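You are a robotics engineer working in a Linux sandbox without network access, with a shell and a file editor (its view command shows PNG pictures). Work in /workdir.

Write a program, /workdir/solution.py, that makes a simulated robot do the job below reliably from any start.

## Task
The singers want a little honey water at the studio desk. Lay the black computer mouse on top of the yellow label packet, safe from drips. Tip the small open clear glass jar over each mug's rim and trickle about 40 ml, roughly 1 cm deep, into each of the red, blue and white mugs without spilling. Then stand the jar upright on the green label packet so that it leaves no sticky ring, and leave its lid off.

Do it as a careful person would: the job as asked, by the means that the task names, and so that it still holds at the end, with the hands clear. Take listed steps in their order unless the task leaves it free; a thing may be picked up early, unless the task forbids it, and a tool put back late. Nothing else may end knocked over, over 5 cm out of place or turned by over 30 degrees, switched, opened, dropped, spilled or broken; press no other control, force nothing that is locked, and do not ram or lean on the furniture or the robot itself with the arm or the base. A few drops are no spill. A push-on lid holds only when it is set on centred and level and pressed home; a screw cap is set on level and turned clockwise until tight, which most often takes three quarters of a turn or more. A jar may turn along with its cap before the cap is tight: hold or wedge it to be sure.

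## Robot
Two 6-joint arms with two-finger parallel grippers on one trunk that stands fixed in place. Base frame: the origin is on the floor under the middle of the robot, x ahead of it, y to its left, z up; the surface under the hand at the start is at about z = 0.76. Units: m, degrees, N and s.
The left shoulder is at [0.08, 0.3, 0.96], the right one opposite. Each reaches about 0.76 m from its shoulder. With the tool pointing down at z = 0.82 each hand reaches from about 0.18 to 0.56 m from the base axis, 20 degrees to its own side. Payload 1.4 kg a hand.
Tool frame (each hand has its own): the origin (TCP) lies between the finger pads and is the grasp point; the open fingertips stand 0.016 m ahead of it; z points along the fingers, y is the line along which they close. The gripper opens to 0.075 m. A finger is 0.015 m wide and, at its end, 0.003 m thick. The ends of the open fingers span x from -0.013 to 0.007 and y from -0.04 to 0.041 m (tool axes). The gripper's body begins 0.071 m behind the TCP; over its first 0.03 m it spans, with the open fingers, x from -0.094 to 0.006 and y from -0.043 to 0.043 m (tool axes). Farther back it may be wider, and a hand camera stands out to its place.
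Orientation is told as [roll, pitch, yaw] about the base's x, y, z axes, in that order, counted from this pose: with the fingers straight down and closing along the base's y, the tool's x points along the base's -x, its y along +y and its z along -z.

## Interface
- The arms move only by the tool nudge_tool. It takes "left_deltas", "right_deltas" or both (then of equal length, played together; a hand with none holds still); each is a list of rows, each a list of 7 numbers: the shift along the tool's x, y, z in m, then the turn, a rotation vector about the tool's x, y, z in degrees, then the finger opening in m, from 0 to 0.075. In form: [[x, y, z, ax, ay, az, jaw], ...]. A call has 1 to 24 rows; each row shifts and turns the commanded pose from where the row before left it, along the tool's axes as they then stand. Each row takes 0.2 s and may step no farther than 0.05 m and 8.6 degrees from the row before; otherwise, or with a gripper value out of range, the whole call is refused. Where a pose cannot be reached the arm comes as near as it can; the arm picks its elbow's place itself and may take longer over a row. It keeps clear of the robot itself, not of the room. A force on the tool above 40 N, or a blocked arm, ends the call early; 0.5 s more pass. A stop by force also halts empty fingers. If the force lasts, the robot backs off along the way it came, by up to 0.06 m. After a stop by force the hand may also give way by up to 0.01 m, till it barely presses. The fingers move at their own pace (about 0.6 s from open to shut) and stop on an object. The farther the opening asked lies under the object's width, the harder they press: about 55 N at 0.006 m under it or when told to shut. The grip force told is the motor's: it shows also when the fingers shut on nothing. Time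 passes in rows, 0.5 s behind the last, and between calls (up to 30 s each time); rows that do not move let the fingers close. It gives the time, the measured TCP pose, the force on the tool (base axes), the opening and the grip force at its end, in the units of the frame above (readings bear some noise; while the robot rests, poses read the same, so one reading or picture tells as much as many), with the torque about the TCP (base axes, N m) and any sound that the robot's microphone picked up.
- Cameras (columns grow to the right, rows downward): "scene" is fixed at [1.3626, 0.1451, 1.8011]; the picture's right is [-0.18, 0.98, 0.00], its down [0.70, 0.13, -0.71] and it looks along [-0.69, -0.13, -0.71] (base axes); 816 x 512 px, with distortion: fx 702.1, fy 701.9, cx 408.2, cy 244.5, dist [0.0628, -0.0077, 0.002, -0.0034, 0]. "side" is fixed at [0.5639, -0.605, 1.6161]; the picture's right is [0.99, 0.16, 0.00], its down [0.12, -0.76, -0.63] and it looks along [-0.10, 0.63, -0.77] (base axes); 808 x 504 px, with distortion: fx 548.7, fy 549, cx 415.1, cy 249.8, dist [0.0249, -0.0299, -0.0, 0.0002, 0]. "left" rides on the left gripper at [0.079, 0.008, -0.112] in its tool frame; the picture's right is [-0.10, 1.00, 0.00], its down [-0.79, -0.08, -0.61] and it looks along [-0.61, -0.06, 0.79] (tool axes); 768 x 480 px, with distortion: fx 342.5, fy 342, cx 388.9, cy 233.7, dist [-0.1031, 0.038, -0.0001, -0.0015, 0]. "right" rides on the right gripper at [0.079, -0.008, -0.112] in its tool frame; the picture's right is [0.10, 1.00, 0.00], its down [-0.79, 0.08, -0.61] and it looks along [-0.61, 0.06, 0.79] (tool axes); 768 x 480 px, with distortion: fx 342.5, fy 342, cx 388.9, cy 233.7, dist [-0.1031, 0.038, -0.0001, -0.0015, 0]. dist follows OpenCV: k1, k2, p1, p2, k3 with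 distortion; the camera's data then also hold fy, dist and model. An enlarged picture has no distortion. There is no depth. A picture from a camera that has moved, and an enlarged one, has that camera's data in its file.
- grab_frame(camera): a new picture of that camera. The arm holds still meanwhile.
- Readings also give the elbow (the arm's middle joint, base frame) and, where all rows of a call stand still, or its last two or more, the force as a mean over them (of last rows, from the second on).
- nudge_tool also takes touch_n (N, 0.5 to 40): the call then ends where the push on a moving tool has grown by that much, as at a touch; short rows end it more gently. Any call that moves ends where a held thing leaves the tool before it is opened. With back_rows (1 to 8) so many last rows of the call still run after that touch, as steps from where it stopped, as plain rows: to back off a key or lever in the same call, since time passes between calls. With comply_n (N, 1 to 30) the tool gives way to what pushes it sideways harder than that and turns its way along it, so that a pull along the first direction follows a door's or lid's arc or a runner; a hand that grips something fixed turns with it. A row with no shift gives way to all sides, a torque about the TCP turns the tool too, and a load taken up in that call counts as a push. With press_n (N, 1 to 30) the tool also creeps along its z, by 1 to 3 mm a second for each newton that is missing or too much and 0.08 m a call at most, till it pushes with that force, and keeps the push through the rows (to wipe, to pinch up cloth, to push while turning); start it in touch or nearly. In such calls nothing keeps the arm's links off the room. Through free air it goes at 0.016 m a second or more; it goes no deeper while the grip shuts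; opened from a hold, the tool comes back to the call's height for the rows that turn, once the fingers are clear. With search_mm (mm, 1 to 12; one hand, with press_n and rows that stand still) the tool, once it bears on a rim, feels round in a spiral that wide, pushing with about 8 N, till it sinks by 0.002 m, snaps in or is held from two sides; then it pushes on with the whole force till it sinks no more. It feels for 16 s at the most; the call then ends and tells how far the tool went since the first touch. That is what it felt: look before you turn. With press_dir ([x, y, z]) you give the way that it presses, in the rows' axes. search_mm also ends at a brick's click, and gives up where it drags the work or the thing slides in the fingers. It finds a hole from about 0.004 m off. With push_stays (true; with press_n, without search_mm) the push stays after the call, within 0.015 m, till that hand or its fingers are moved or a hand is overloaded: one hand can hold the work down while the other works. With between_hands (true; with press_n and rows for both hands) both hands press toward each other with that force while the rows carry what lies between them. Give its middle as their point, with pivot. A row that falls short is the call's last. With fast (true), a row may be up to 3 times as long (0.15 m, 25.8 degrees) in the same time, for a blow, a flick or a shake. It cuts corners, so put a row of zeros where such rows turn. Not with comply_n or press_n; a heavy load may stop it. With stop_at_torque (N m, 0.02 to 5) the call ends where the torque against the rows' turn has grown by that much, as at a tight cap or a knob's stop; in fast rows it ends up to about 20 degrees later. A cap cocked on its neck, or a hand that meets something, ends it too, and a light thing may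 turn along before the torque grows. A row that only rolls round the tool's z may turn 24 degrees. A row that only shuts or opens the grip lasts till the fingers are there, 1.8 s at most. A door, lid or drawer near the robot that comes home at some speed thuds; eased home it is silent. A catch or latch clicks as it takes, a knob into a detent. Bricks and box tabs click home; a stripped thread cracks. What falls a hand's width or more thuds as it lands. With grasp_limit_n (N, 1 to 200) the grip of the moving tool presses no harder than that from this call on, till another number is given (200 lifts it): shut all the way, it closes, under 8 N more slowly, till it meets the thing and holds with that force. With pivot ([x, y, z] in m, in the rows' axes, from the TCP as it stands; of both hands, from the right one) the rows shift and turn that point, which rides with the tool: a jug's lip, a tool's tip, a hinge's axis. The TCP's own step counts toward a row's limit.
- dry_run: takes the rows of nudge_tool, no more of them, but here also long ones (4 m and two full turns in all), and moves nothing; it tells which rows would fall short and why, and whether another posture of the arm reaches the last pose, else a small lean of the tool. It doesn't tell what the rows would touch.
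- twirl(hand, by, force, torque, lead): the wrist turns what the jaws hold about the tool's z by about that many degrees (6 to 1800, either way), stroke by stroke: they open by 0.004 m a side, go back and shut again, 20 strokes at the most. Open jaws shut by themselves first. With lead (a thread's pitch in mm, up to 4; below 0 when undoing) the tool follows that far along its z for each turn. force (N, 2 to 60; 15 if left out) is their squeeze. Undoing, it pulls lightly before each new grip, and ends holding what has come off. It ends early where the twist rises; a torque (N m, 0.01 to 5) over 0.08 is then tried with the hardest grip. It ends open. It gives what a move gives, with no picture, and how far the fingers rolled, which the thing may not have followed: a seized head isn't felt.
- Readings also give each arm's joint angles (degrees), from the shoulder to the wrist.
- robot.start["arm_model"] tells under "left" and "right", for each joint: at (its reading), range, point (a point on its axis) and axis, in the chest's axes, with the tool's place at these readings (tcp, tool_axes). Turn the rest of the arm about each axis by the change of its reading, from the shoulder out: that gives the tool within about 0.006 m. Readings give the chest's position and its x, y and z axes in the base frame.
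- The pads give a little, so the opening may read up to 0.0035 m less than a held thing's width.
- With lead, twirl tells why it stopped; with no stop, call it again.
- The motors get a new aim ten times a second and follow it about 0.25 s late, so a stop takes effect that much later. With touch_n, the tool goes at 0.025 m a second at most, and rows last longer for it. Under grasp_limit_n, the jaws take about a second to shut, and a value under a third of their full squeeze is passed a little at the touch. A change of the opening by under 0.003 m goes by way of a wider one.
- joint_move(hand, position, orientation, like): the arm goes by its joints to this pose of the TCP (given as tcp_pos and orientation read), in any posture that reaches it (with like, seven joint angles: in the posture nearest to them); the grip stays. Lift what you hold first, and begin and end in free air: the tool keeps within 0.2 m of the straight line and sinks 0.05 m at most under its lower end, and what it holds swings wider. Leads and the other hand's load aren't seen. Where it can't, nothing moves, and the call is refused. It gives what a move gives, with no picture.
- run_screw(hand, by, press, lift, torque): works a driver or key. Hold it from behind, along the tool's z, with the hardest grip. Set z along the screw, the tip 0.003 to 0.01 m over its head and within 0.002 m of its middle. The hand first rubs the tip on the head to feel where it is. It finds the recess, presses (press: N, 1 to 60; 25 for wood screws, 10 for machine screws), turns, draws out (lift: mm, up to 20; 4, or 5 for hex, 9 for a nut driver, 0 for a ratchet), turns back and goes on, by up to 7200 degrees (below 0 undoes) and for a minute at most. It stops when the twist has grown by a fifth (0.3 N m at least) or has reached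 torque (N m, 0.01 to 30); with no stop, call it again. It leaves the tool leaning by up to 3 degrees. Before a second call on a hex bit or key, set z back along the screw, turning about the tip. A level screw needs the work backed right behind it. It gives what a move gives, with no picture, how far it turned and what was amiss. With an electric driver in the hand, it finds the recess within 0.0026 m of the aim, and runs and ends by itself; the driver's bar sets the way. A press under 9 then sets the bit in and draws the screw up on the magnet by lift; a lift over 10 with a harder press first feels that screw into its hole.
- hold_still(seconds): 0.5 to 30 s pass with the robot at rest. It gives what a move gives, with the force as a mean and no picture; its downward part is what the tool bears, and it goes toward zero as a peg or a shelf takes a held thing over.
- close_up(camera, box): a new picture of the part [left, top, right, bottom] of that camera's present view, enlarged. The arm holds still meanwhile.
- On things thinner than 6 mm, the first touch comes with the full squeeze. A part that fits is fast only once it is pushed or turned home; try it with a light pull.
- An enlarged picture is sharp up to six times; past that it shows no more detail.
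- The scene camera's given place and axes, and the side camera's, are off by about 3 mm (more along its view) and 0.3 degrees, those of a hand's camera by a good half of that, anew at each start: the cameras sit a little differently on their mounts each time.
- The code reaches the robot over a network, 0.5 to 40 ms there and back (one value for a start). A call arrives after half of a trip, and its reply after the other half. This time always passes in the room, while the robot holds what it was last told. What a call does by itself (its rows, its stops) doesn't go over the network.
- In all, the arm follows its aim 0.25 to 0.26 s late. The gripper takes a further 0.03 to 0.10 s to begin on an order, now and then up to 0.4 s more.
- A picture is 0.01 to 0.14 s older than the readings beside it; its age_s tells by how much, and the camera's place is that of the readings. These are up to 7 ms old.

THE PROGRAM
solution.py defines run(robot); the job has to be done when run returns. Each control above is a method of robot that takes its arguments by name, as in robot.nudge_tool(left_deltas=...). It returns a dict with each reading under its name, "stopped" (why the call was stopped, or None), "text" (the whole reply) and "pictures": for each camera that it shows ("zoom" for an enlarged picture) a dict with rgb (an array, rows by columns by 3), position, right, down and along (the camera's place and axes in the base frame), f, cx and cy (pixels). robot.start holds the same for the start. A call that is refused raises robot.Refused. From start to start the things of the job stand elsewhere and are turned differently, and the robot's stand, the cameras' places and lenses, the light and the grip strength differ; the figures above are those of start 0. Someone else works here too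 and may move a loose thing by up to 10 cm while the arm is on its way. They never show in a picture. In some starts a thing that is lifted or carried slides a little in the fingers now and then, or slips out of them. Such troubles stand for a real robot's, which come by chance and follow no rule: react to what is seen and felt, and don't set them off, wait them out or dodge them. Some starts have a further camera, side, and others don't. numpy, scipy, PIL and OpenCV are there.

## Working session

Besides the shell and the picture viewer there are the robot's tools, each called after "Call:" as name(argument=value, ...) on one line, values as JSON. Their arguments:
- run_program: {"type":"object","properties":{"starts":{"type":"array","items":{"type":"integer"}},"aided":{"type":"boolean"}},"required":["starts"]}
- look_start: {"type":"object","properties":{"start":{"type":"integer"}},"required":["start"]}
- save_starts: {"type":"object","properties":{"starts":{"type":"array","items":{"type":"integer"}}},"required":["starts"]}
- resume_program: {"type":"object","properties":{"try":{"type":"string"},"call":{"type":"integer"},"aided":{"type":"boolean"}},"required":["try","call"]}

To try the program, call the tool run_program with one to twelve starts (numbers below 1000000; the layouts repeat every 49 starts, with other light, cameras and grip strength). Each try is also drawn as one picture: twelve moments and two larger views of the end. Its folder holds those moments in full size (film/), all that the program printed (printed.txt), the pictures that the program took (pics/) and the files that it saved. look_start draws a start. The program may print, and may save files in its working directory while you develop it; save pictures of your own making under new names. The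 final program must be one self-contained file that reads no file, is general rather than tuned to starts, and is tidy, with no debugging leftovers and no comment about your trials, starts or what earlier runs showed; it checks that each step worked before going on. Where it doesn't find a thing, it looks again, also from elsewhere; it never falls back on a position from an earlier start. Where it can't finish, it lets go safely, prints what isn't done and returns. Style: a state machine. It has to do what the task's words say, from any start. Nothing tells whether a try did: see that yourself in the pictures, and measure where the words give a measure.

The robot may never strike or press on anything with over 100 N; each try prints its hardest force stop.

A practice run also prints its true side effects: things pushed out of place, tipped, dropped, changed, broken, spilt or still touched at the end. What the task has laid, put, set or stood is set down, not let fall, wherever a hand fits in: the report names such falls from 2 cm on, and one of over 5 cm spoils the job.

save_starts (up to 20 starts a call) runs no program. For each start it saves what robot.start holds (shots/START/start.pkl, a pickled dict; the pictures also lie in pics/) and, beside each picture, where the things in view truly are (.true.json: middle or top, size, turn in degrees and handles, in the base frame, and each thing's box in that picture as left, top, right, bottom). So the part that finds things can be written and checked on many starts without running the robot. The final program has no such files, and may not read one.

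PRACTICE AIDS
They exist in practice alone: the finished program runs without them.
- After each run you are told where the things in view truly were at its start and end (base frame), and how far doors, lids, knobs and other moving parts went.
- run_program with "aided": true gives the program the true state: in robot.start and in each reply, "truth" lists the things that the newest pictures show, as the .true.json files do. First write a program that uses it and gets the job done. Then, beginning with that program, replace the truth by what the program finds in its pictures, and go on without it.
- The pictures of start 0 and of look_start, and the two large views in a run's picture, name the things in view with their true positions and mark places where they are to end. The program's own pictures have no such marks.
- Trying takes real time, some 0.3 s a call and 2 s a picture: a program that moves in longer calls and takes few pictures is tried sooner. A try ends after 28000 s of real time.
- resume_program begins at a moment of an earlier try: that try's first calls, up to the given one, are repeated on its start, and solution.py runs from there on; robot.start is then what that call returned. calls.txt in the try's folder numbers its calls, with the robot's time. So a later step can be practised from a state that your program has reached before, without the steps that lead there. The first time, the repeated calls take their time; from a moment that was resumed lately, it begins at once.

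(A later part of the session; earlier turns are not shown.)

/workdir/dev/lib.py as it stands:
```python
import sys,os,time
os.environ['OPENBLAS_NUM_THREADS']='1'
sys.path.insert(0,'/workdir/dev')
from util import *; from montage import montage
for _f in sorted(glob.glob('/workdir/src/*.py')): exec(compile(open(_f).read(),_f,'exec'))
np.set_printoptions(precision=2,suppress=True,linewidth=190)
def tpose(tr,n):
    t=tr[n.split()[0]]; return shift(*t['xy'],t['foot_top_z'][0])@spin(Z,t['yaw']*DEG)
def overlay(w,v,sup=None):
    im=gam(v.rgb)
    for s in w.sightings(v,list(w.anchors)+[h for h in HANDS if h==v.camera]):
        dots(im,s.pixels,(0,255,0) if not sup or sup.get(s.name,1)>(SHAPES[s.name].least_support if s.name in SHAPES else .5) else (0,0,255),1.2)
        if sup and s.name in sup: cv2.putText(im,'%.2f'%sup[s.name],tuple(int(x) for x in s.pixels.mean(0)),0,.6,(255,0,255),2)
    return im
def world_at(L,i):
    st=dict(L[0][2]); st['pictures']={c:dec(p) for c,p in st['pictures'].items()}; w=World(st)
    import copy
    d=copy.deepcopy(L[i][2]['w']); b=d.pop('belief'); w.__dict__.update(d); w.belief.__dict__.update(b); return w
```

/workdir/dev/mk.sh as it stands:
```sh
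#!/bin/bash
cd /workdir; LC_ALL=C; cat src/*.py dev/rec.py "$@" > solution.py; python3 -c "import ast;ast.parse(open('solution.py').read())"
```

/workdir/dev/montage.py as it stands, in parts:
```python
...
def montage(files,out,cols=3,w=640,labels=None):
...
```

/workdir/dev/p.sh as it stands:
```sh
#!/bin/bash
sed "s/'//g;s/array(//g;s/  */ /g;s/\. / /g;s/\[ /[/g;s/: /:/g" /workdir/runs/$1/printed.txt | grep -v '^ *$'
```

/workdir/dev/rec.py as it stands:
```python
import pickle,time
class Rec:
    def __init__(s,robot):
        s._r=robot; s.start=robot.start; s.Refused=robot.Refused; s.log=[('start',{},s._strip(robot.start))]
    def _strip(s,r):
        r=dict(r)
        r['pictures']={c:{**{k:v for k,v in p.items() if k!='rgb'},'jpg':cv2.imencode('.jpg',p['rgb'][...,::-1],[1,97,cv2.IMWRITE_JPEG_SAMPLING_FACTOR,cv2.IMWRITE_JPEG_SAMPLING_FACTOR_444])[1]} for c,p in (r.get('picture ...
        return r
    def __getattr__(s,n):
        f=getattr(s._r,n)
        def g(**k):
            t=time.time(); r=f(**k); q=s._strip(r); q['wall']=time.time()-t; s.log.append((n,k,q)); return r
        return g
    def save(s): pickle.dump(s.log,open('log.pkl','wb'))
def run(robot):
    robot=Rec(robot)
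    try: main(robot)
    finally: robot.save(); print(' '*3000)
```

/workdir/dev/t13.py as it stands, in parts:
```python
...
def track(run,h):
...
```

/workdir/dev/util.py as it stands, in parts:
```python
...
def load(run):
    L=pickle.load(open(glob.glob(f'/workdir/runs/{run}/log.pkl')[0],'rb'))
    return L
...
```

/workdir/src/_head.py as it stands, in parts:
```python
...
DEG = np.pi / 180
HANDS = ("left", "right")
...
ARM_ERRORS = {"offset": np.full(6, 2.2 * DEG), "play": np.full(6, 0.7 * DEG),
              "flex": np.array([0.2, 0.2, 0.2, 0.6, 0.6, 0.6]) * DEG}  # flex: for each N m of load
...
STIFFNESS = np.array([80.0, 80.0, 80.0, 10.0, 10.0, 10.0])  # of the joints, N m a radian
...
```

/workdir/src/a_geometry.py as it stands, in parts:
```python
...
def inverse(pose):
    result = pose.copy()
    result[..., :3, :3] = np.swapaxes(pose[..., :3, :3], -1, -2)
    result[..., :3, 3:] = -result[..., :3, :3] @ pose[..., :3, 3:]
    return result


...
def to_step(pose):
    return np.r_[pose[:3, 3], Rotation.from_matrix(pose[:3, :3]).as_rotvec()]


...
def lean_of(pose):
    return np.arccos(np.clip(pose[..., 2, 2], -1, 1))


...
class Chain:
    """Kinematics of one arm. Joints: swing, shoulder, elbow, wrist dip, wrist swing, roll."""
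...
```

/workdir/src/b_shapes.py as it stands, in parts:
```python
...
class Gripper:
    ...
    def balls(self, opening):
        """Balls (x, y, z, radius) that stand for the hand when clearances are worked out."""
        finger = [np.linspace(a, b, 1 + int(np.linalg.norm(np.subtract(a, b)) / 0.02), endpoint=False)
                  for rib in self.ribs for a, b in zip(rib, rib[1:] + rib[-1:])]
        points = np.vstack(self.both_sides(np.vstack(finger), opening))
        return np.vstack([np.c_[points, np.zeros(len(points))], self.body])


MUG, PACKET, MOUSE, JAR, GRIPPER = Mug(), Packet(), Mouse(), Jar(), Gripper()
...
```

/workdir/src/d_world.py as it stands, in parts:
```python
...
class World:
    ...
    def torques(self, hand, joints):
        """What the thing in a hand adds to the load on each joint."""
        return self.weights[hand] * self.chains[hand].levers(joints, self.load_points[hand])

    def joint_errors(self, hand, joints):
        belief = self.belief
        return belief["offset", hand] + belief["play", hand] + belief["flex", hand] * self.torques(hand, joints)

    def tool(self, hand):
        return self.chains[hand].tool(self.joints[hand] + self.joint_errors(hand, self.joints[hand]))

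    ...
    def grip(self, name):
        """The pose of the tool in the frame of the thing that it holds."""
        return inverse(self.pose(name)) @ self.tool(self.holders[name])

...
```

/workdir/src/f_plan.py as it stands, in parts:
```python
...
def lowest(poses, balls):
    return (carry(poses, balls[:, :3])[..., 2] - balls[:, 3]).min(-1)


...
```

```bash
cd /workdir; s(){ dev/p.sh $1 | awk -v a=$2 -v b=$3 '{n=($1=="=="?$3:$1)+0; if(n>0)k=n} k>=a&&k<=b' | cut -c1-130; }; s 019_start5005 92 134; echo; s 019_start9018 78 101; echo; s 019_start9018 200 208; echo; s 019_start7024 162 171
```

```text
 93 slide scene False [-0.2 -0.1 53.6] dip 24.7 lean 52.3 true 52 [10.4 7.9 -0.6]
 93 slide right False [-0.2 -0.1 53.6] dip 24.7 lean 52.3 true 52 [10.4 7.9 -0.6]
 93 g sc j:100 lean 52.3 true 52 [9.2 5.9 0.4]
94 R 138.9 [645 116 928] e [-1.7 0.2 -6 ] 0.4 o69.3 F5 
 95 g ri 1:79 lean 52.1 true 52 [10.8 5.8 -0.2]
96 R 140.7 [645 116 928] e [0.6 -0.7 -7.5] 0.7 o69.3 F9 
 97 g ri 1:77 lean 52.1 true 52 [12.7 6.8 -0.7]
98 R 142.5 [645 116 928] e [0.2 -0.2 0 ] 0.4 o69.3 F6 
 99 g ri 1:77 lean 52.6 true 52 [13.5 7.1 -1.1]
100 R 144.8 [648 117 919] e [1.5 2 -2.8] 0.2 o69.3 F8 
101 R 146.8 [645 109 935] e [-0.3 0.7 6.2] 1.1 o69.3 F5 
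102 R 149.3 [657 92 937] e [3.6 1.1 4 ] 0.6 o69.3 F9 
 104 slide scene False [0.4 0.2 52.7] dip 25.2 lean 0.5 true 0 [13.4 11.5 8 ]
 104 slide right False [0.4 0.2 52.7] dip 25.2 lean 0.5 true 0 [13.4 11.5 8 ]
 104 g sc j:96 lean 0.7 true 0 [16.1 2.1 9 ]
== decide 104 right jar [red, blue, white]
== pour 104 right jar [red, blue, white]
105 R 153.8 [643 -116 937] e [-11.1 9 -20.9] 2.3 o69.3 F10 
 106 g ri 1:84 2:65 lean 4.9 true 6 [22.6 17 -6.7]
 108 slide scene True [1.2 0.5 52.5] dip 49.0 lean 19.7 true 2 [4.5 9.8 -40 ]
 108 slide right True [5.3 2.4 46.4] dip 49.0 lean 19.7 true 2 [-1.7 10.7 -35.8]
 108 g sc lean 19.7 true 2 [-1.7 10.7 -35.8]
== pour 108 right jar [red, blue, white]
109 R 158.3 [638 -117 931] e [2 -8.5 40.1] 3.8 o69.3 F5 
 110 g ri 1:87 lean 4.9 true 20 [5.4 6.5 7.7]
 111 c sc 2:16 lean 4.9 true 20 [5.4 6.5 7.7]
 112 c si lean 4.9 true 20 [5.4 6.5 7.7]
POUR:not where it was:second mug
== recover 112 right jar [red, blue, white]
113 R 160.5 [639 -125 980] e [0.6 -0.2 -1.5] 0.1 o69.3 F4 
== survey 113 right jar [red, blue, white]
115 R 167.0 [329 -621 990] e [-3.8 4.5 -4.6] 1.2 o69.3 F4 
 116 g ri lean 1.2 true 25 [9.4 14.1 6.2]
117 L 168.4 [272 552 1000] e [0.8 0.5 -1.4] 0.3 o75.0 F4 
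 118 g le lean 1.2 true 25 [9.3 14.1 6.1]
 119 c sc m:100 lean 1.2 true 25 [9.3 14.2 6.1]
 120 search scene 2 [(65, 646, -167, 760), (46, 286, -199, 760), (37, 654, -479, 760)]
 121 c sc 2:81 lean 1.2 true 25 [9.4 14.2 6.1]
 123 g sc 1:82 g:92 2:78 3:80 m:100 lean 1.2 true 25 [9.3 14.2 6.1]
 123 g si m:99 2:93 lean 1.2 true 25 [9.3 14.2 6.1]
== decide 123 right jar [red, blue, white]
== pour 123 right jar [red, blue, white]
125 R 177.8 [656 -195 931] e [-0.2 -2.8 5.1] 0.3 o69.3 F8 
 126 g ri 1:86 2:92 g:100 lean 0.8 true 24 [8.7 4.4 5.3]
 128 slide scene True [5.3 2.4 46.4] dip 25.3 lean 23.0 true 24 [8.8 4.9 7.6]
 128 slide right True [-0.6 -0.3 53.4] dip 25.3 lean 23.0 true 24 [11.7 6.1 -1.4]
 128 g sc j:96 lean 23.2 true 24 [9.6 4.6 -1.4]
== pour 128 right jar [red, blue, white]
129 R 182.5 [655 -197 939] e [-0.5 3.1 -0.6] 0.7 o69.3 F6 
 130 g ri 1:84 2:89 lean 0.9 true 1 [12.2 7.9 -1.1]
 132 slide scene False [0.8 0.4 54.5] dip 25.1 lean 0.9 true 1 [12.2 7.9 -1.1]
 132 slide right False [0.8 0.4 54.5] dip 25.1 lean 0.9 true 1 [12.2 7.9 -1.1]
 132 g sc j:93 lean 0.6 true 1 [11 5 -1.3]
133 R 187.3 [660 -213 938] e [-0.7 -1.1 -2 ] 0.6 o69.3 F9 
 134 g ri 1:81 2:88 g:97 lean 30.2 true 30 [9.9 4.2 -0.6]

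78 R 117.0 [403 -40 932] e [2.4 1.3 2.4] 0.3 o67.2 F6 
 80 slide scene False [-3 -2.2 46.9] dip 28.9 lean 0.5 true 2 [7.1 -2.2 3.7]
 80 slide right True [-3.7 -2.7 51 ] dip 28.9 lean 0.5 true 2 [7.8 -1.7 -0.4]
 80 g sc j:93 lean 1.1 true 2 [9.1 -3.1 3.2]
== decide 80 right jar [red, blue, white]
== pour 80 right jar [red, blue, white]
81 R 122.7 [658 51 935] e [-3.5 0.3 -9 ] 1.8 o67.2 F13 
 82 g ri 3:86 lean 0.2 true 2 [6.6 -0.8 -0.3]
 84 slide scene False [-3.4 -2.4 50.8] dip 29.0 lean 0.2 true 0 [10.6 1.2 13.7]
 84 slide right False [-3.4 -2.4 50.8] dip 29.0 lean 0.2 true 0 [10.6 1.2 13.7]
 84 g sc j:96 lean 1.0 true 0 [10.8 -1.6 8.4]
85 R 127.2 [677 42 940] e [-0.6 -2 -12.6] 1.3 o67.2 F9 
 86 g ri 3:82 lean 26.3 true 27 [9.9 -3.7 -7.8]
87 R 130.2 [698 45 930] e [1.1 1.9 14.6] 1.3 o67.2 F3 
 88 g ri 3:89 lean 53.0 true 53 [10.8 -3.8 -2.9]
 90 slide scene True [-2.2 -1.6 55.5] dip 36.1 lean 52.3 true 53 [11.2 -2.9 -2.8]
 90 slide right True [-1.5 -1.1 52.4] dip 36.1 lean 52.3 true 53 [8.8 -2.1 -0.8]
 90 g sc j:81 lean 52.6 true 53 [7.3 -2.4 0.3]
POUR:the jar slid in the fingers
== recover 90 right jar [red, blue, white]
91 R 134.3 [671 36 897] e [3.1 -5.5 -1 ] 0.8 o67.2 F5 
92 R 136.6 [657 54 938] e [-2.4 1 15.9] 2.1 o67.2 F14 
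93 R 138.0 [648 52 954] e [-0.6 -1.4 -7.4] 0.8 o67.2 F7 
== decide 93 right jar [red, blue, white]
== pour 93 right jar [red, blue, white]
POUR:the jar has to be gripped anew
== recover 93 right jar []
94 R 139.3 [644 48 947] e [0.7 0.1 -0.7] 0.2 o67.2 F11 
== decide 94 right jar []
== set_down 94 right jar []
95 R 143.4 [404 -41 936] e [-1.2 -0.2 3.5] 0.6 o67.2 F6 
 96 g ri 3:36 1:90 y:77 m:100 lean 0.7 true 4 [6.3 -5.9 2 ]
 97 c sc 3:86 lean 0.7 true 4 [6.3 -6 1.6]
 99 slide scene True [-0.8 -0.6 52 ] dip 40.1 lean 5.3 true 4 [6.6 -5.8 1.7]
 99 slide right False [-0.8 -0.6 52 ] dip 40.1 lean 5.3 true 4 [6.6 -5.8 1.7]
 99 g sc j:96 lean 5.6 true 4 [8.1 -3.5 1.3]
100 R 148.4 [404 -42 901] e [-1.8 -1.2 -1.7] 0.4 o67.2 F3 
 101 g ri g:97 1:81 y:78 3:63 m:100 lean 3.3 true 2 [8.1 -3.2 2 ]

200 R 276.8 [461 -317 939] e [0.6 0.5 -0.7] 0.7 o67.2 F1 
 201 g ri g:98 2:78 3:75 m:98 lean 34.4 true 34 [11 -1.9 1.5]
202 R 280.2 [462 -319 924] e [-0.8 0.8 -2.2] 0.4 o67.2 F2 
 203 g ri 2:90 lean 67.9 true 68 [10.9 -2 -1 ]
 205 slide scene False [-4.1 -3 56.1] dip 26.3 lean 67.9 true 68 [10.9 -2 -1 ]
 205 slide right False [-4.1 -3 56.1] dip 26.3 lean 67.9 true 68 [10.9 -2 -1 ]
 205 g sc j:91 lean 67.8 true 68 [9.6 -2.7 -0.2]
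206 R 284.4 [461 -313 924] e [-0.1 0.9 -3 ] 0.4 o67.2 F1 
207 R 286.4 [462 -320 932] e [0.8 0.3 2.7] 0.7 o67.2 F8 
208 R 288.9 [458 -299 941] e [0.7 0.3 -0.3] 0.3 o67.2 F5 

 162 slide scene False [-1 -4 42.9] dip 29.1 lean 1.4 true 1 [2.1 3.9 -1.9]
 162 slide right False [-1 -4 42.9] dip 29.1 lean 1.4 true 1 [2.1 3.9 -1.9]
 162 g sc j:92 lean 1.0 true 1 [0.1 1.5 -0.7]
163 R 223.3 [701 -166 927] e [1.4 1.6 0.7] 0.6 o68.7 F13 
 164 g ri 1:85 3:87 g:94 lean 29.7 true 30 [0.6 2.8 -0.2]
165 R 226.4 [705 -175 919] e [0.6 3.8 3.2] 0.6 o68.7 F1 
 166 g ri 1:88 g:94 lean 59.9 true 60 [-0.2 1.6 -0.7]
 168 slide scene False [-0.6 -2.3 42.5] dip 29.5 lean 59.9 true 60 [-0.2 1.6 -0.7]
 168 slide right False [-0.6 -2.3 42.5] dip 29.5 lean 59.9 true 60 [-0.2 1.6 -0.7]
 168 g sc j:74 lean 59.6 true 60 [0.1 -0.4 -2.1]
169 R 230.3 [705 -172 914] e [-0.2 2.8 -0.9] 0.9 o68.7 F2 
170 R 232.3 [704 -170 925] e [1.6 2.6 1.3] 0.4 o68.7 F7 
171 R 234.9 [692 -145 928] e [1.7 0.2 6.3] 0.6 o68.7 F13 
```

```bash
cd /workdir/dev; cat t13.py; cat t23.py; python3 t13.py 019_start5005 right 84 114; python3 t13.py 019_start9018 right 76 96
```

```text
from lib import *
def track(run,h):
    L=load(run); st=L[0][2]; ch=Chain(st['arm_model'][h],np.array(st['chest position']))
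    C=read_pose(st,h); q0=c0=ch.solve(C)[0]; out=[]
    for i,(n,k,r) in enumerate(L[:260]):
        if h+'_deltas' not in k: continue
        cs=[]
        for row in k[h+'_deltas']: C=C@from_step(np.array(row[:6])*np.repeat([1,DEG],3)); cs.append(ch.solve(C)[0])
        q=ch.solve(read_pose(r,h))[0]; c=cs[-1]
        j=next((j for j in range(i,len(L)) if 'w' in L[j][2]),None)
        if j is None: break
        w=L[j][2]['w']; tq=w['weights'][h]*ch.levers(q,w['load_points'][h])
        out.append(dict(i=i,q=q,c=c,cs=np.array(cs),dq=q-q0,dc=c-c0,tq=tq,stop=r['stopped'],F=r[h+'_ft_force'],t=r['time'],raw=np.array(r[h+'_joint angles'])))
        if r['stopped']: C=read_pose(r,h); c=q
        q0,c0=q,c
    return out
if __name__=='__main__':
    a,b=map(int,sys.argv[3:5])
    for o in track(*sys.argv[1:3]):
        if a<=o['i']<=b: print(o['i'],len(o['cs']),'q',o['q'][1:3]/DEG,'dc',o['dc']/DEG,'dq',o['dq']/DEG,'lead',(o['c']+o['tq']/STIFFNESS-o['q'])/DEG)
from t13 import *
A=[]
for run in sys.argv[1:]:
    for h in HANDS:
        T=track(run,h)
        if not any(abs(o['tq'][1])>.8 for o in T): continue
        s=run[4:]+' '+h[0]
        for j in (1,2,3):
            for loaded in (0,1):
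                r=[]
                for sg in (-1,1):
                    v=[]
                    for o in T:
                        if (abs(o['tq'][1])>.8)!=loaded or len(o['cs'])<5: continue
                        d=np.diff(o['cs'][:,j])[-6:]
                        if (sg*d>=-1e-5).all() and sg*d.sum()>1.0*DEG: v.append((o['c']+o['tq']/STIFFNESS-o['q'])[j]/DEG)
                    r.append(np.median(v) if v else np.nan)
                s+=' %5.2f %5.2f '%tuple(r); A.append(r)
            s+='|'
        print(s)
print(np.nanmedian(np.array(A).reshape(-1,12),0))
88 9 q [-20.09  16.  ] dc [-2.35  0.7  -2.14  0.29 15.49 22.52] dq [-2.45 -0.74  0.66 -2.23 15.07 21.24] lead [-0.34  0.67 -0.2   0.14  0.72  0.27]
90 9 q [-17.98  20.38] dc [-4.27  3.4   2.29 -7.06 14.51 23.78] dq [-4.36  2.12  4.38 -7.78 14.13 23.43] lead [-0.26  1.94 -2.31  0.7   0.65  0.22]
94 4 q [-15.86  15.8 ] dc [ 0.58  2.27 -6.01  3.47 -1.01  0.16] dq [ 0.24  2.12 -4.59  2.5  -0.37  0.13] lead [ 0.09  2.11 -3.73  1.67  0.02  0.25]
96 4 q [-14.47  12.94] dc [ 0.24 -0.3  -0.64  0.27  0.03  0.28] dq [ 0.11  1.39 -2.86  1.67 -0.02 -0.01] lead [ 0.22  0.43 -1.51  0.26  0.06  0.55]
98 4 q [-15.71  14.27] dc [ 0.17 -1.94  1.4  -1.13 -0.09  0.41] dq [ 0.08 -1.24  1.33 -1.1   0.06  0.76] lead [ 0.32 -0.27 -1.44  0.28 -0.07  0.2 ]
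100 7 q [-10.6   14.87] dc [ -2.6    5.82   2.2  -10.67   8.99  18.03] dq [ -2.18   5.11   0.6  -10.45   8.39  17.98] lead [-0.1   0.25  0.02 -0.43  0.58  0.19]
101 7 q [-20.77  17.04] dc [  4.9  -10.33  -0.81  17.6  -19.89 -36.44] dq [  4.57 -10.18   2.17  15.53 -18.93 -35.71] lead [ 0.23  0.08 -2.94  1.77 -0.07 -0.12]
102 10 q [-17.29   8.48] dc [  4.1    1.89  -1.91   0.64 -18.96 -28.39] dq [  3.83   3.48  -8.56   5.06 -17.65 -27.73] lead [ 0.5  -1.5   3.71 -2.67 -0.79 -0.26]
105 12 q [-48.19  69.85] dc [-10.53 -30.61  55.85 -22.25 -21.9   11.24] dq [ -9.42 -30.9   61.38 -24.89 -21.05  10.96] lead [-0.61 -1.46 -1.91 -0.52 -1.15  0.06]
109 8 q [-40.54  30.27] dc [ -7.09  10.76 -40.01  48.51  24.3   -8.73] dq [ -7.46   7.65 -39.58  46.39  22.15  -8.55] lead [-0.24  1.64 -2.39  0.97  0.56 -0.15]
113 4 q [-41.54  32.38] dc [ 0.   -3.47  3.44 -1.98 -0.01 -0.  ] dq [-0.02 -1.    2.11 -1.2  -0.06  0.05] lead [-0.22 -0.83 -1.05  0.2   0.62 -0.2 ]
114 24 q [-84.11  90.33] dc [-66.33 -41.97  59.   -10.44   7.37  -5.94] dq [-66.27 -42.57  57.95 -10.64   7.1   -5.98] lead [-0.28 -0.61 -0.04  0.11  0.71 -0.18]
76 4 q [-60.86 128.64] dc [-0.  0.  0. -0.  0. -0.] dq [ 0.04  0.07 -0.03 -0.14  0.04 -0.08] lead [ 0.16  1.51  0.23  3.48 -0.52 -0.19]
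77 4 q [-60.64 128.28] dc [ 0.   -0.96 -0.66 -3.52  0.03 -0.  ] dq [ 0.02  0.22 -0.35 -0.17  0.    0.07] lead [ 0.14  0.34 -0.08  0.15 -0.49 -0.27]
78 17 q [-86.11 119.41] dc [  0.05 -26.74  -9.18  34.33  -0.05   0.02] dq [  0.04 -25.47  -8.87  34.63  -0.09  -0.19] lead [ 0.16 -0.93 -0.12 -0.18 -0.44 -0.05]
81 17 q [-18.47  10.59] dc [ -10.9    66.68 -105.5    43.55   22.29  -12.92] dq [ -10.71   67.64 -108.82   45.94   21.27  -12.5 ] lead [-0.03 -1.3   3.25 -2.95  0.01 -0.5 ]
85 9 q [-19.95  15.99] dc [  3.95  -0.24   2.81  -2.42 -18.7  -21.46] dq [  3.73  -1.48   5.4   -5.06 -17.85 -20.97] lead [ 0.18 -0.03  0.7  -0.   -0.08 -0.53]
87 10 q [-16.67  12.61] dc [  3.81   2.63  -0.69 -12.78 -15.06 -21.52] dq [  3.83   3.28  -3.38  -9.82 -14.42 -21.18] lead [ 0.16 -0.62  3.44 -2.55 -0.31 -0.51]
91 8 q [-18.7   16.23] dc [-4.57 -3.97  3.29 11.78 16.23 22.76] dq [-4.58 -2.03  3.62 10.11 14.79 21.73] lead [ 0.18 -2.63  3.05 -1.42  0.73  0.14]
92 8 q [-23.65  17.03] dc [-3.5  -3.07 -2.66  0.24 19.5  21.58] dq [-3.17 -4.95  0.8  -1.06 19.17 21.31] lead [-0.15 -0.77 -0.42 -0.1   0.31 -0.02]
93 4 q [-27.53  25.77] dc [-0.   -4.68  9.42 -4.62  0.   -0.  ] dq [-0.11 -3.88  8.75 -4.06  0.14  0.02] lead [-0.04 -1.58  0.26 -0.71  0.16 -0.05]
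94 4 q [-29.34  29.49] dc [-0.   -1.84  4.15 -1.78  0.   -0.  ] dq [ 0.01 -1.8   3.72 -2.05 -0.1   0.01] lead [-0.05 -1.63  0.69 -0.42  0.26 -0.06]
95 16 q [-86.31 113.28] dc [ 11.21 -55.56  83.68 -20.95 -24.16  11.75] dq [ 10.96 -56.98  83.79 -21.56 -22.82  11.55] lead [ 0.2  -0.79  0.5   0.03 -0.52  0.16]
```

```bash
cd /workdir/dev; python3 - <<'E'
from t13 import *
run='019_start5005'; L=load(run); T={o['i']:o for o in track(run,'right')}
w=world_at(L,104); ch=w.chains['right']; G=w.grip('jar')
for i in (102,105):
    print(i,T[i]['raw'],T[i]['F'],T[i]['t'])
    for c in T[i]['cs']:
        q=c+w.torques('right',c)/STIFFNESS; tool=ch.tool(q+w.joint_errors('right',q)); J=tool@inverse(G)
        print(c/DEG,tool[:3,3]*1000,'low %.0f hand %.0f lean %.1f'%(lowest(J,JAR.balls)*1000-760,lowest(tool,GRIPPER.balls(.07))*1000-760,lean_of(J)/DEG))
for i in range(99,110):
    print(i,[(x['centre'],x['tilt']) for x in L[i][2].get('truth') or [] if x['name']=='honey jar'],L[i][2].get('sound'))
for i in (99,103,104,106,107):
    if 'w' in L[i][2]: w=world_at(L,i); print(i,*[w.belief[e,'right']/DEG for e in ARM_ERRORS])
ims=[gam(pic(L,i)['rgb']) for i in (103,106,107,111)]
montage(ims,'/workdir/out/m1.png',2,600,[103,106,107,111])
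E
```

```text
102 [35.  72.5  0.  22.6 21.8 99.8  1.5] [7.3, 4.6, -1.5] 149.3
[ 31.85 -20.26  10.87  32.03   6.11  26.39] [644.11 110.34 941.95] low 121 hand 145 lean 29.0
[ 32.34 -21.52  11.02  32.46   3.97  23.26] [644.73 108.51 952.64] low 132 hand 152 lean 25.3
[ 32.82 -22.31  11.13  32.75   1.83  20.14] [645.53 106.56 958.77] low 139 hand 155 lean 21.6
[ 33.3  -22.53  11.2   32.9   -0.32  17.02] [646.63 104.59 959.19] low 140 hand 154 lean 18.0
[ 33.78 -22.66  11.26  32.88  -2.46  13.89] [647.99 102.61 959.39] low 142 hand 153 lean 14.3
[ 34.24 -22.69  11.31  32.13  -4.57  10.76] [650.69 101.36 961.17] low 145 hand 152 lean 10.7
[ 34.69 -22.62  11.35  31.23  -6.67   7.61] [653.61 100.12 962.76] low 148 hand 152 lean 7.3
[ 35.12 -21.61  11.33  30.35  -8.74   4.43] [656.52  98.77 953.75] low 141 hand 142 lean 3.8
[ 35.54 -20.22  11.28  29.99 -10.77   1.22] [658.17  96.44 938.95] low 128 hand 130 lean 0.7
[ 35.54 -20.22  11.28  29.99 -10.77   1.22] [658.17  96.44 938.95] low 128 hand 130 lean 0.7
105 [ 25.6  41.8   0.   83.5  -2.7 120.8  12.5] [-5.6, -2.8, -7.8] 153.8
[ 34.18 -27.72  24.52  23.61 -13.22   2.66] [661.28  71.   948.16] low 137 hand 137 lean 1.5
[ 32.82 -32.32  32.93  19.77 -15.67   3.82] [663.39  45.35 950.79] low 139 hand 139 lean 1.8
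[ 31.62 -35.8   39.63  16.88 -18.12   4.95] [663.57  21.35 950.06] low 138 hand 138 lean 1.8
[ 30.52 -38.83  45.37  14.55 -20.56   6.11] [662.23  -1.47 949.32] low 138 hand 137 lean 1.8
[ 29.42 -41.57  50.47  12.63 -23.     7.3 ] [659.98 -24.15 948.58] low 137 hand 137 lean 1.8
[ 28.31 -44.09  55.12  11.02 -25.43   8.52] [656.82 -46.65 947.84] low 136 hand 136 lean 1.9
[ 27.21 -46.45  59.4    9.69 -27.86   9.78] [652.75 -68.92 947.1 ] low 135 hand 135 lean 1.9
[ 26.11 -48.69  63.38   8.6  -30.27  11.09] [647.77 -90.92 946.35] low 134 hand 134 lean 1.9
[ 25.75 -49.43  64.69   8.28 -31.08  11.55] [645.81 -98.15 946.1 ] low 134 hand 134 lean 1.9
[ 25.38 -50.14  65.93   8.   -31.88  12.  ] [ 643.86 -105.38  945.85] low 134 hand 134 lean 1.9
[ 25.01 -50.83  67.13   7.74 -32.67  12.46] [ 641.9  -112.61  945.6 ] low 134 hand 133 lean 1.9
[ 25.01 -50.83  67.13   7.74 -32.67  12.46] [ 641.9  -112.61  945.6 ] low 134 hand 133 lean 1.9
99 [([0.63, 0.111, 0.926], 52)] None
100 [([0.63, 0.115, 0.913], 71)] None
101 [([0.633, 0.102, 0.933], 32)] None
102 [([0.649, 0.083, 0.934], 0)] None
103 [([0.648, 0.082, 0.932], 0)] None
104 [([0.647, 0.082, 0.929], 0)] None
105 [([0.604, -0.12, 0.879], 6)] None
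106 [([0.605, -0.119, 0.88], 6)] None
107 [([0.624, -0.112, 0.91], 2)] None
108 [([0.625, -0.112, 0.913], 2)] None
109 [([0.631, -0.132, 0.974], 20)] None
99 [-0.24 -1.16  0.81 -2.07  2.29  2.26] [-0.41 -0.13  0.74  0.57  0.16 -0.28] [ 0.    0.04  0.07  0.33 -0.    0.04]
104 [-0.29 -1.08  0.72 -2.07  2.35  2.22] [-0.01 -0.01  0.03  0.02  0.01 -0.01] [ 0.    0.03  0.07  0.33 -0.    0.04]
106 [-0.39 -1.06  0.6  -1.9   2.28  2.35] [-0.05 -0.04  0.02  0.06 -0.    0.03] [0.   0.02 0.06 0.43 0.01 0.05]
```

View /workdir/out/m1.png

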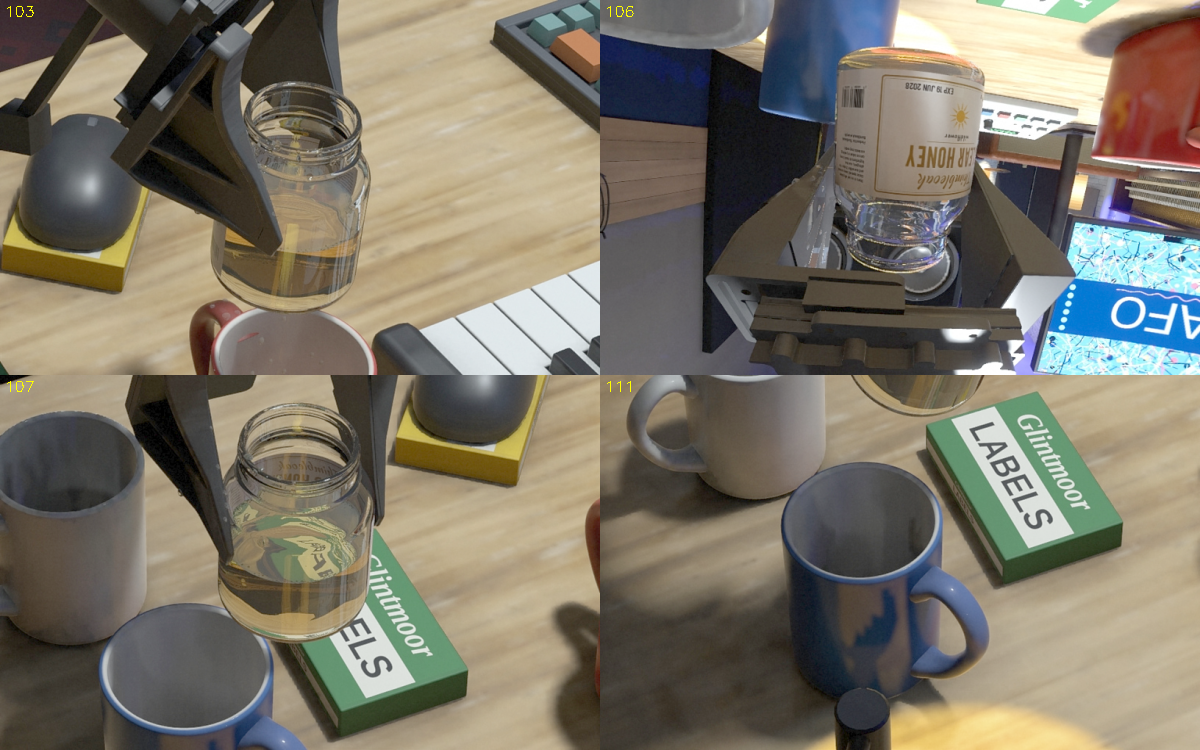

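```bash
cd /workdir/dev; python3 - <<'E'
from t13 import *
for run,a,b in(('019_start5005',88,114),('019_start9018',80,95)):
    L=load(run)
    for i in range(a,b):
        r=L[i][2]; print(i,L[i][0][:5],r.get('time'),r.get('right_tcp_pos'),r.get('right_joint angles'),r.get('right_ft_force'),[(x['centre'][2]) for x in L[i][2].get('truth') or [] if x['name']=='honey jar'])
    print([l for l in L[105 if a==88 else 85][2]['text'].split('\n') if not l.startswith(('left_','right_','chest'))])
E
```

```text
88 nudge 132.6 [0.6451, 0.1123, 0.9267] [32.7, 69.9, 0.0, 29.7, 16.7, 85.3, 22.7] [0.2, 0.9, -2.6] [0.931]
89 grab_ None None None None [0.931]
90 nudge 135.5 [0.6455, 0.1113, 0.9097] [28.4, 72.1, 0.0, 34.0, 9.0, 71.2, 46.1] [-4.4, -2.0, -2.0] [0.917]
91 grab_ None None None None [0.917]
92 close None None None None [0.917]
93 grab_ None None None None [0.917]
94 nudge 138.9 [0.6473, 0.1146, 0.911] [28.6, 74.2, 0.0, 29.3, 11.5, 71.6, 46.2] [3.3, 1.6, -2.8] [0.918]
95 grab_ None None None None [0.918]
96 nudge 140.7 [0.6476, 0.1162, 0.9106] [28.7, 75.5, 0.0, 26.7, 13.0, 71.6, 46.2] [7.0, 3.7, -3.2] [0.917]
97 grab_ None None None None [0.917]
98 nudge 142.5 [0.6473, 0.1178, 0.9195] [28.8, 74.2, 0.0, 28.2, 11.9, 71.6, 47.0] [-3.0, -1.5, -5.0] [0.926]
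99 grab_ None None None None [0.926]
100 nudge 144.8 [0.6518, 0.1204, 0.904] [26.6, 79.4, 0.0, 28.7, 1.5, 63.2, 65.0] [-7.3, -3.2, -1.8] [0.913]
101 nudge 146.8 [0.6454, 0.106, 0.9288] [31.2, 69.2, 0.0, 30.9, 17.0, 82.1, 29.2] [1.0, 0.3, -4.8] [0.933]
102 nudge 149.3 [0.6597, 0.0873, 0.9299] [35.0, 72.5, 0.0, 22.6, 21.8, 99.8, 1.5] [7.3, 4.6, -1.5] [0.934]
103 close None None None None [0.932]
104 grab_ None None None None [0.929]
105 nudge 153.8 [0.6289, -0.1127, 0.9081] [25.6, 41.8, 0.0, 83.5, -2.7, 120.8, 12.5] [-5.6, -2.8, -7.8] [0.879]
106 grab_ None None None None [0.88]
107 close None None None None [0.91]
108 grab_ None None None None [0.913]
109 nudge 158.3 [0.6364, -0.1343, 0.9719] [18.2, 49.5, 0.0, 43.9, 43.7, 98.7, 4.0] [-3.2, -0.8, -3.1] [0.974]
110 grab_ None None None None [0.974]
111 close None None None None [0.974]
112 close None None None None [0.974]
113 nudge 160.5 [0.6347, -0.1352, 0.9708] [18.1, 48.4, 0.0, 46.2, 42.4, 98.7, 4.0] [1.3, 0.6, -3.7] [0.972]
['time: 153.8', "right joints allow a turn about the tool's z of: [100.0, -130.0]"]
80 grab_ None None None None [0.932]
81 nudge 122.7 [0.6521, 0.0487, 0.9101] [26.0, 71.7, 0.0, 24.0, 29.5, 67.6, -13.5] [-12.5, -3.7, -3.0] [0.937]
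82 grab_ None None None None [0.937]
83 close None None None None [0.925]
84 grab_ None None None None [0.923]
85 nudge 127.2 [0.6735, 0.037, 0.9024] [29.7, 70.1, 0.0, 29.6, 24.3, 85.5, -34.5] [7.4, 3.8, -4.1] [0.898]
86 grab_ None None None None [0.898]
87 nudge 130.2 [0.7003, 0.0477, 0.9365] [33.6, 73.3, 0.0, 26.3, 14.5, 99.9, -55.7] [1.5, 0.6, -2.6] [0.939]
88 grab_ None None None None [0.939]
89 close None None None None [0.939]
90 grab_ None None None None [0.939]
91 nudge 134.3 [0.6745, 0.0287, 0.8847] [29.0, 71.1, 0.0, 30.3, 24.4, 85.1, -33.9] [0.1, 0.4, -4.7] [0.884]
92 nudge 136.6 [0.6539, 0.0529, 0.9414] [25.8, 66.4, 0.0, 30.5, 23.6, 65.9, -12.6] [12.3, 6.0, -3.6] [0.939]
93 nudge 138.0 [0.6468, 0.0484, 0.9338] [25.7, 62.4, 0.0, 39.6, 19.4, 65.8, -12.6] [4.8, 3.5, -3.7] [0.931]
94 nudge 139.3 [0.6438, 0.0468, 0.933] [25.7, 60.7, 0.0, 43.2, 17.4, 65.8, -12.6] [8.8, 4.9, -3.7] [0.931]
['time: 127.2', "right joints allow a turn about the tool's z of: [20.0, -80.0]"]
```

```bash
cd /workdir; sed -n '100,108p' runs/019_start5005/calls.txt | cut -c1-100; cd dev; python3 - <<'E'
from lib import *
L=load('019_start5005')
rows=L[105][1]['right_deltas']
open('/workdir/solution.py','w').write('''import time
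rows=%r
def jar(r): return [(x['centre'],x['tilt']) for x in r.get('truth') or [] if x['name']=='honey jar']
def poll(robot,n):
    o=[]
    for i in range(n):
        time.sleep(.06); r=robot.grab_frame(camera='scene'); o.append(int(jar(r)[0][0][2]*1000))
    print(o)
def hold(robot,n):
    for i in range(n):
        r=robot.hold_still(seconds=.5); print(r['time'],r['right_tcp_pos'],r['right_joint angles'],r['right_ft_force'])
def run(robot):
    poll(robot,20); hold(robot,6)
    r=robot.nudge_tool(right_deltas=rows); print('moved',r['time'],r['right_tcp_pos'],r['right_joint angles'],jar(r))
    poll(robot,20); hold(robot,4)
'''%(rows,))
E
```

```text
100 144.8 s nudge_tool
101 146.8 s nudge_tool
102 149.3 s nudge_tool
103 149.4 s close_up
104 149.4 s grab_frame
105 153.8 s nudge_tool
106 153.8 s grab_frame
107 154.4 s close_up
108 154.5 s grab_frame
```

Call:
resume_program(try="019_start5005", call=102, aided=true)

```text
start 5005: the program ran to its end; ended at 167 s after 51 calls; force stops 0; side effects: honey jar is still touched; picture: runs/020_start5005/film.png
truly, at the start (base frame, m): computer mouse middle [0.409, 0.212, 0.777], turned 89.0 degrees; label packet middle [0.449, 0.091, 0.77], turned 138.0 degrees; honey jar middle [0.374, -0.057, 0.808], turned -99.0 degrees; mug middle [0.661, 0.071, 0.807], turned -178.0 degrees; mug middle [0.654, -0.152, 0.807], turned 1.0 degrees; mug middle [0.486, -0.189, 0.807], turned -85.0 degrees; label packet middle [0.58, -0.053, 0.77], turned -4.0 degrees; enter key middle [0.476, 0.444, 0.779], slid to -0.0 (shut 0.0, open 0.002); lid middle [0.6, -0.35, 0.767], turned -90.0 degrees; desk writing board middle [0.558, -0.153, 0.679], slid to 0.0 (shut 0.0, open 0.32); space key middle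 [0.443, 0.591, 0.779], slid to -0.0 (shut 0.0, open 0.002); computer keyboard middle [0.485, 0.58, 0.772], turned -90.0 degrees; keyboard g five key middle [0.704, 0.262, 0.8], turned to -0.0 degrees (shut 0.0, open 2.0); keyboard d five key middle [0.704, 0.337, 0.8], turned to -0.0 degrees (shut 0.0, open 2.0); keyboard a five key middle [0.704, 0.237, 0.8], turned to -0.0 degrees (shut 0.0, open 2.0); keyboard f five key middle [0.713, 0.289, 0.8], turned to -0.0 degrees (shut 0.0, open 2.0)
truly, at the end (base frame, m): computer mouse middle [0.45, 0.093, 0.797], turned 49.0 degrees; label packet middle [0.452, 0.093, 0.77], turned 137.0 degrees; honey jar middle [0.629, -0.113, 0.924], turned -130.0 degrees; mug middle [0.661, 0.071, 0.807], turned -178.0 degrees; mug middle [0.655, -0.17, 0.807], turned 25.0 degrees; mug middle [0.486, -0.189, 0.807], turned -85.0 degrees; label packet middle [0.58, -0.053, 0.77], turned -4.0 degrees; desk writing board middle [0.558, -0.153, 0.679], slid to 0.0 (shut 0.0, open 0.32); space key middle [0.443, 0.591, 0.779], slid to -0.0 (shut 0.0, open 0.002); gourd shaker middle [0.85, -0.215, 0.795], turned -125.0 degrees; lid middle [0.6, -0.35, 0.767], turned -90.0 degrees; computer keyboard middle [0.485, 0.58, 0.772], turned -90.0 degrees; enter key middle [0.476, 0.444, 0.779], slid to -0.0 (shut 0.0, open 0.002); keyboard c six key middle [0.718, 0.187, 0.8], turned to -0.0 degrees (shut 0.0, open 2.0); keyboard b five key middle [0.713, 0.21, 0.8], turned to -0.0 degrees (shut 0.0, open 2.0); transport remote save button middle [0.956, -0.001, 0.788], slid to -0.0 (shut 0.0, open 0.004)
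truly, parts that move: enter key slides from 0 (shut) to 2 (open) mm: -0 at the start, -0 to -0 on the way, -0 at the end; desk writing board slides from 0 (shut) to 320 (open) mm: 0 at the start, 0 to 0 on the way, 0 at the end; space key slides from 0 (shut) to 2 (open) mm: -0 at the start, -0 to -0 on the way, -0 at the end; keyboard g five key turns from 0 (shut) to 2 (open) degrees: -0 at the start, -0 to -0 on the way, -0 at the end; keyboard d five key turns from 0 (shut) to 2 (open) degrees: -0 at the start, -0 to -0 on the way, -0 at the end; keyboard a five key turns from 0 (shut) to 2 (open) degrees: -0 at the start, -0 to -0 on the way, -0 at the end; keyboard f five key turns from 0 (shut) to 2 (open) degrees: -0 at the start, -0 to -0 on the way, -0 at the end; keyboard e five key turns from 0 (shut) to 2 (open) degrees: -0 at the start, -0 to -0 on the way, -0 at the end
[931, 928, 927, 927, 927, 927, 927, 927, 927, 927, 927, 927, 927, 927, 927, 927, 927, 927, 927, 927]
152.5 [0.6585, 0.0869, 0.9254] [35.1, 72.5, 0.0, 23.2, 21.8, 99.8, 1.5] [5.5, 3.9, -1.7]
153.5 [0.6585, 0.0869, 0.9253] [35.1, 72.5, 0.0, 23.3, 21.8, 99.8, 1.5] [4.1, 3.6, -1.4]
154.6 [0.6584, 0.0869, 0.9252] [35.1, 72.5, 0.0, 23.3, 21.8, 99.8, 1.5] [5.1, 3.9, -2.5]
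155.6 [0.6584, 0.0869, 0.9251] [35.1, 72.5, 0.0, 23.3, 21.8, 99.8, 1.5] [5.0, 3.7, -2.3]
156.6 [0.659, 0.0865, 0.9252] [35.1, 73.0, 0.0, 22.2, 22.4, 100.1, 1.5] [5.9, 3.7, -1.3]
157.6 [0.6589, 0.0865, 0.9223] [35.1, 72.8, 0.0, 23.2, 21.7, 100.1, 1.5] [3.2, 1.3, -3.7]
moved 160.6 [0.6327, -0.1131, 0.9158] [25.4, 41.6, 0.0, 82.7, -2.6, 120.7, 12.4] [([0.606, -0.121, 0.883], 6)]
[888, 889, 891, 896, 903, 907, 911, 915, 919, 922, 922, 922, 922, 922, 922, 922, 922, 922, 923, 923]
163.8 [0.6336, -0.1146, 0.9196] [25.4, 41.3, 0.0, 82.7, -2.8, 121.2, 12.4] [-3.9, -1.0, -5.9]
164.8 [0.6337, -0.1147, 0.9199] [25.3, 41.3, 0.0, 82.7, -2.8, 121.2, 12.4] [-3.3, -1.2, -5.0]
165.8 [0.6339, -0.1147, 0.9201] [25.3, 41.3, 0.0, 82.7, -2.8, 121.2, 12.4] [-3.9, -1.1, -5.2]
166.8 [0.6341, -0.1147, 0.9202] [25.3, 41.3, 0.0, 82.6, -2.8, 121.2, 12.4] [-4.1, -1.5, -4.2]
```

```bash
cd /workdir/dev; cat > t31.py <<'E'
from t13 import *
jar=lambda r:next((np.array(x['centre']) for x in r.get('truth') or [] if x['name']=='honey jar'),None)
A=[]
for run in sys.argv[1:]:
    L=load(run); tm={int(l.split()[0]):float(l.split()[1]) for l in open(f'/workdir/runs/{run}/calls.txt') if l[0].isdigit()}
    for h in HANDS:
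        for o in track(run,h):
            i=o['i']
            if abs(o['tq'][1])<.5 or L[i][2][h+'_opening']<.066: continue
            j=i
            while j+1<len(L) and L[j+1][0]!='nudge_tool': j+=1
            a,b=jar(L[i][2]),jar(L[j][2])
            if a is None or b is None or tm[j]-tm[i]<.3: continue
            A.append((np.linalg.norm(a-b),run,i,len(o['cs']),(a-b)*1000,o['q'][2]/DEG,o['dq']/DEG,tm[j]-tm[i]))
A.sort(key=lambda a:-a[0]); print(len(A),np.percentile([a[0]*1000 for a in A],[50,75,90,95]))
for a in A[:30]: print(a[1],a[2],a[3],a[4],'q2 %.0f'%a[5],a[6].round(),'%.1f'%a[7])
print('big elbow travel, small drift')
for a in sorted(A[30:],key=lambda a:-abs(a[6][2]))[:14]: print(a[1],a[2],a[3],a[4],'q2 %.0f'%a[5],a[6].round(),'%.1f'%a[7])
E
python3 t31.py $(cd ../runs; ls -d 01[6789]_*)
```

```text
482 [0. 0. 1. 1.]
019_start5005 105 12 [-21.  -8. -34.] q2 70 [ -9. -31.  61. -25. -21.  11.] 0.7
019_start5005 83 19 [10.  7. 35.] q2 15 [  -9.   73. -112.   38.   10.   -5.] 0.8
016_start6 73 14 [10. -5. 32.] q2 17 [ 23.  37. -69.  30.  -6.   4.] 1.7
019_start8015 118 9 [ -4.  -2. -17.] q2 18 [-13.  27. -51.  26.  23. -14.] 0.6
019_start9018 81 17 [ 4.  2. 14.] q2 11 [ -11.   68. -109.   46.   21.  -12.] 0.6
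019_start3040 84 18 [ 4.  2. 14.] q2 10 [ -11.   69. -113.   47.   25.  -13.] 0.5
017_start14 113 15 [ -3.  -1. -14.] q2 14 [-11.  56. -98.  43.  26. -13.] 1.5
019_start9018 151 18 [ 4.  3. 13.] q2 12 [   2.   69. -112.   46.  -23.   11.] 0.6
019_start8015 136 10 [ 0.  0. -2.] q2 15 [-4. -1. -2.  6. 20. 26.] 1.7
016_start30 129 5 [ 1. -1.  1.] q2 73 [ 0.  4.  4. -8. -0.  0.] 3.5
016_start11 75 17 [ 0. -1.  1.] q2 62 [  8.  56. -69.   5. -14.  13.] 1.7
016_start30 97 9 [ 0. -1.  1.] q2 84 [  6.   2.   8. -17. -20. -23.] 1.8
016_start4 135 10 [ 0. -1. -1.] q2 22 [-5. -1.  2. -1. 20. 26.] 1.0
018_start30 112 12 [1. 0. 1.] q2 114 [-19. -29.  41. -11.   4.  -3.] 1.0
019_start5005 168 5 [1. 0. 1.] q2 67 [ 0.  4.  4. -7. -0. -0.] 1.1
017_start25 75 15 [ 0. -1. -1.] q2 60 [ 13.  45. -63.  22. -28.  17.] 2.5
019_start5005 144 12 [1. 0. 1.] q2 114 [ 27. -29.  45. -16. -56.  28.] 1.3
016_start1 114 9 [0. 0. 1.] q2 123 [ 10.   8.   9. -25. -24. -25.] 1.6
016_start1 131 6 [1. 0. 0.] q2 84 [ 0.  6.  2. -9.  0.  0.] 1.6
016_start10 88 13 [0. 1. 0.] q2 74 [-31. -32.  60. -23.  48. -28.] 1.7
016_start10 113 9 [1. 0. 0.] q2 142 [ 13.  13.   9. -27. -28. -25.] 1.4
016_start11 87 10 [0. 0. 1.] q2 62 [-5.  2. -6.  5. 22. 24.] 1.1
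016_start15 92 10 [0. 1. 0.] q2 15 [-15.  35. -64.  30.  20. -10.] 1.4
016_start15 107 13 [-1.  0.  0.] q2 20 [-18.  -3.   4.   7.  -1.  -3.] 2.1
016_start15 113 9 [ 0. -1.  0.] q2 20 [  6.   2.   5. -10. -23. -21.] 1.6
016_start15 119 10 [0. 1. 0.] q2 19 [-7. -2.  2. -4. 30. 30.] 1.1
016_start15 129 9 [0. 0. 1.] q2 100 [ -9.   5.   8. -18.  26.  24.] 1.7
016_start15 143 5 [ 0. -1.  0.] q2 56 [ 0.  2.  8. -9. -0.  0.] 0.9
016_start19 86 8 [0. 0. 1.] q2 16 [ -4.  25. -48.  19.  -7.   4.] 1.4
016_start19 107 9 [1. 0. 0.] q2 60 [  5.  -0.  12. -18. -19. -23.] 2.0
big elbow travel, small drift
017_start18 84 19 [0. 0. 1.] q2 21 [  -4.   68. -106.   36.    4.   -3.] 1.6
016_start10 73 18 [0. 0. 0.] q2 16 [  -1.   66. -106.   41.  -19.   11.] 1.6
019_start1037 84 19 [0. 0. 0.] q2 29 [   1.   68. -103.   36.  -21.   11.] 0.6
016_start1 78 19 [0. 0. 0.] q2 26 [  11.   69. -101.   30.  -36.   21.] 1.4
016_start4 123 17 [0. 0. 1.] q2 20 [  -3.   63. -100.   38.   11.   -7.] 1.4
018_start33 130 18 [0. 0. 0.] q2 27 [ 33.  65. -98.  28. -28.  17.] 0.4
019_start7024 93 16 [0. 0. 0.] q2 14 [ 26.  57. -97.  41. -23.  10.] 0.7
016_start35 75 15 [-1.  0.  0.] q2 15 [-10.  56. -96.  40.  14.  -6.] 1.5
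017_start29 76 18 [0. 0. 0.] q2 34 [ 18.  64. -94.  31. -38.  22.] 1.2
016_start35 126 18 [0. 0. 0.] q2 35 [ -1.  63. -93.  29.   3.  -1.] 1.0
017_start20 84 18 [0. 0. 0.] q2 35 [ -6.  61. -92.  33.  20. -11.] 1.4
018_start33 115 17 [0. 0. 0.] q2 124 [-13. -62.  91. -27.   6.  -4.] 0.8
018_start31 117 18 [0. 0. 0.] q2 123 [-34. -60.  90. -27.   7.  -5.] 1.1
018_start32 82 18 [0. 0. 0.] q2 38 [-13.  61. -90.  31.  44. -26.] 0.3
```

```bash
cd /workdir/dev; python3 - <<'E'
from t13 import *
T={o['i']:o for o in track('019_start5005','right')}
C=np.vstack([T[102]['c'],T[105]['cs'][:-1]])
open('e9.py','w').write('''
C=np.array(%r)
def jar(r): return np.array(next(x['centre'] for x in r['truth'] if x['name']=='honey jar'))
def main(robot):
    np.set_printoptions(precision=1,suppress=True,linewidth=190)
    ch=Chain(%r,np.array(%r)); cur=[C[0]]
    def play(Q,tag=None):
        P=[ch.tool(q) for q in [cur[0],*Q,Q[-1]]]; cur[0]=Q[-1]
        rows=[[*(to_step(inverse(a)@b)/np.repeat([1,DEG],3)).tolist(),0.0] for a,b in zip(P,P[1:])]
        for f in range(0,len(rows),24): r=robot.nudge_tool(right_deltas=rows[f:f+24])
        if tag:
            a=jar(r); h=robot.hold_still(seconds=1.5); b=jar(robot.grab_frame(camera='scene'))
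            print(tag,len(rows),'true drift',(a-b)*1000,'read drift',(np.array(r['right_tcp_pos'])-h['right_tcp_pos'])*1000,r['right_joint angles'],r['right_ft_force'])
    def retime(Q,n,ease):
        s=np.r_[0,np.cumsum(np.abs(np.diff(Q,axis=0)).max(1))]; u=np.linspace(0,1,n+1)[1:]
        if ease: u=u*u*(3-2*u)
        return np.stack([np.interp(u*s[-1],s,q) for q in Q.T],1)
    H=C+[0,-4.5*DEG,0,4.5*DEG,0,0]
    play(np.linspace(C[0],H[0],6)[1:],'up')
    play(H[1:],'same'); play(H[::-1][1:],'back same')
    play(retime(H,12,0),'even12'); play(retime(H[::-1],12,0),'back even12')
    play(retime(H,12,1),'ease12'); play(retime(H[::-1],12,1),'back ease12')
    play(retime(H,22,1),'ease22'); play(retime(H[::-1],22,1),'back ease22')
    play(H[1:],'same'); play(H[::-1][1:-2],'back to 33'); play(H[3:],'from 33'); play(H[::-1][1:-1],'back to 24'); play(H[2:],'from 24')
'''%(C.tolist(),load('019_start5005')[0][2]['arm_model']['right'],load('019_start5005')[0][2]['chest position']))
E
cd ..; dev/mk.sh dev/e9.py
```

```text
(no output)
```

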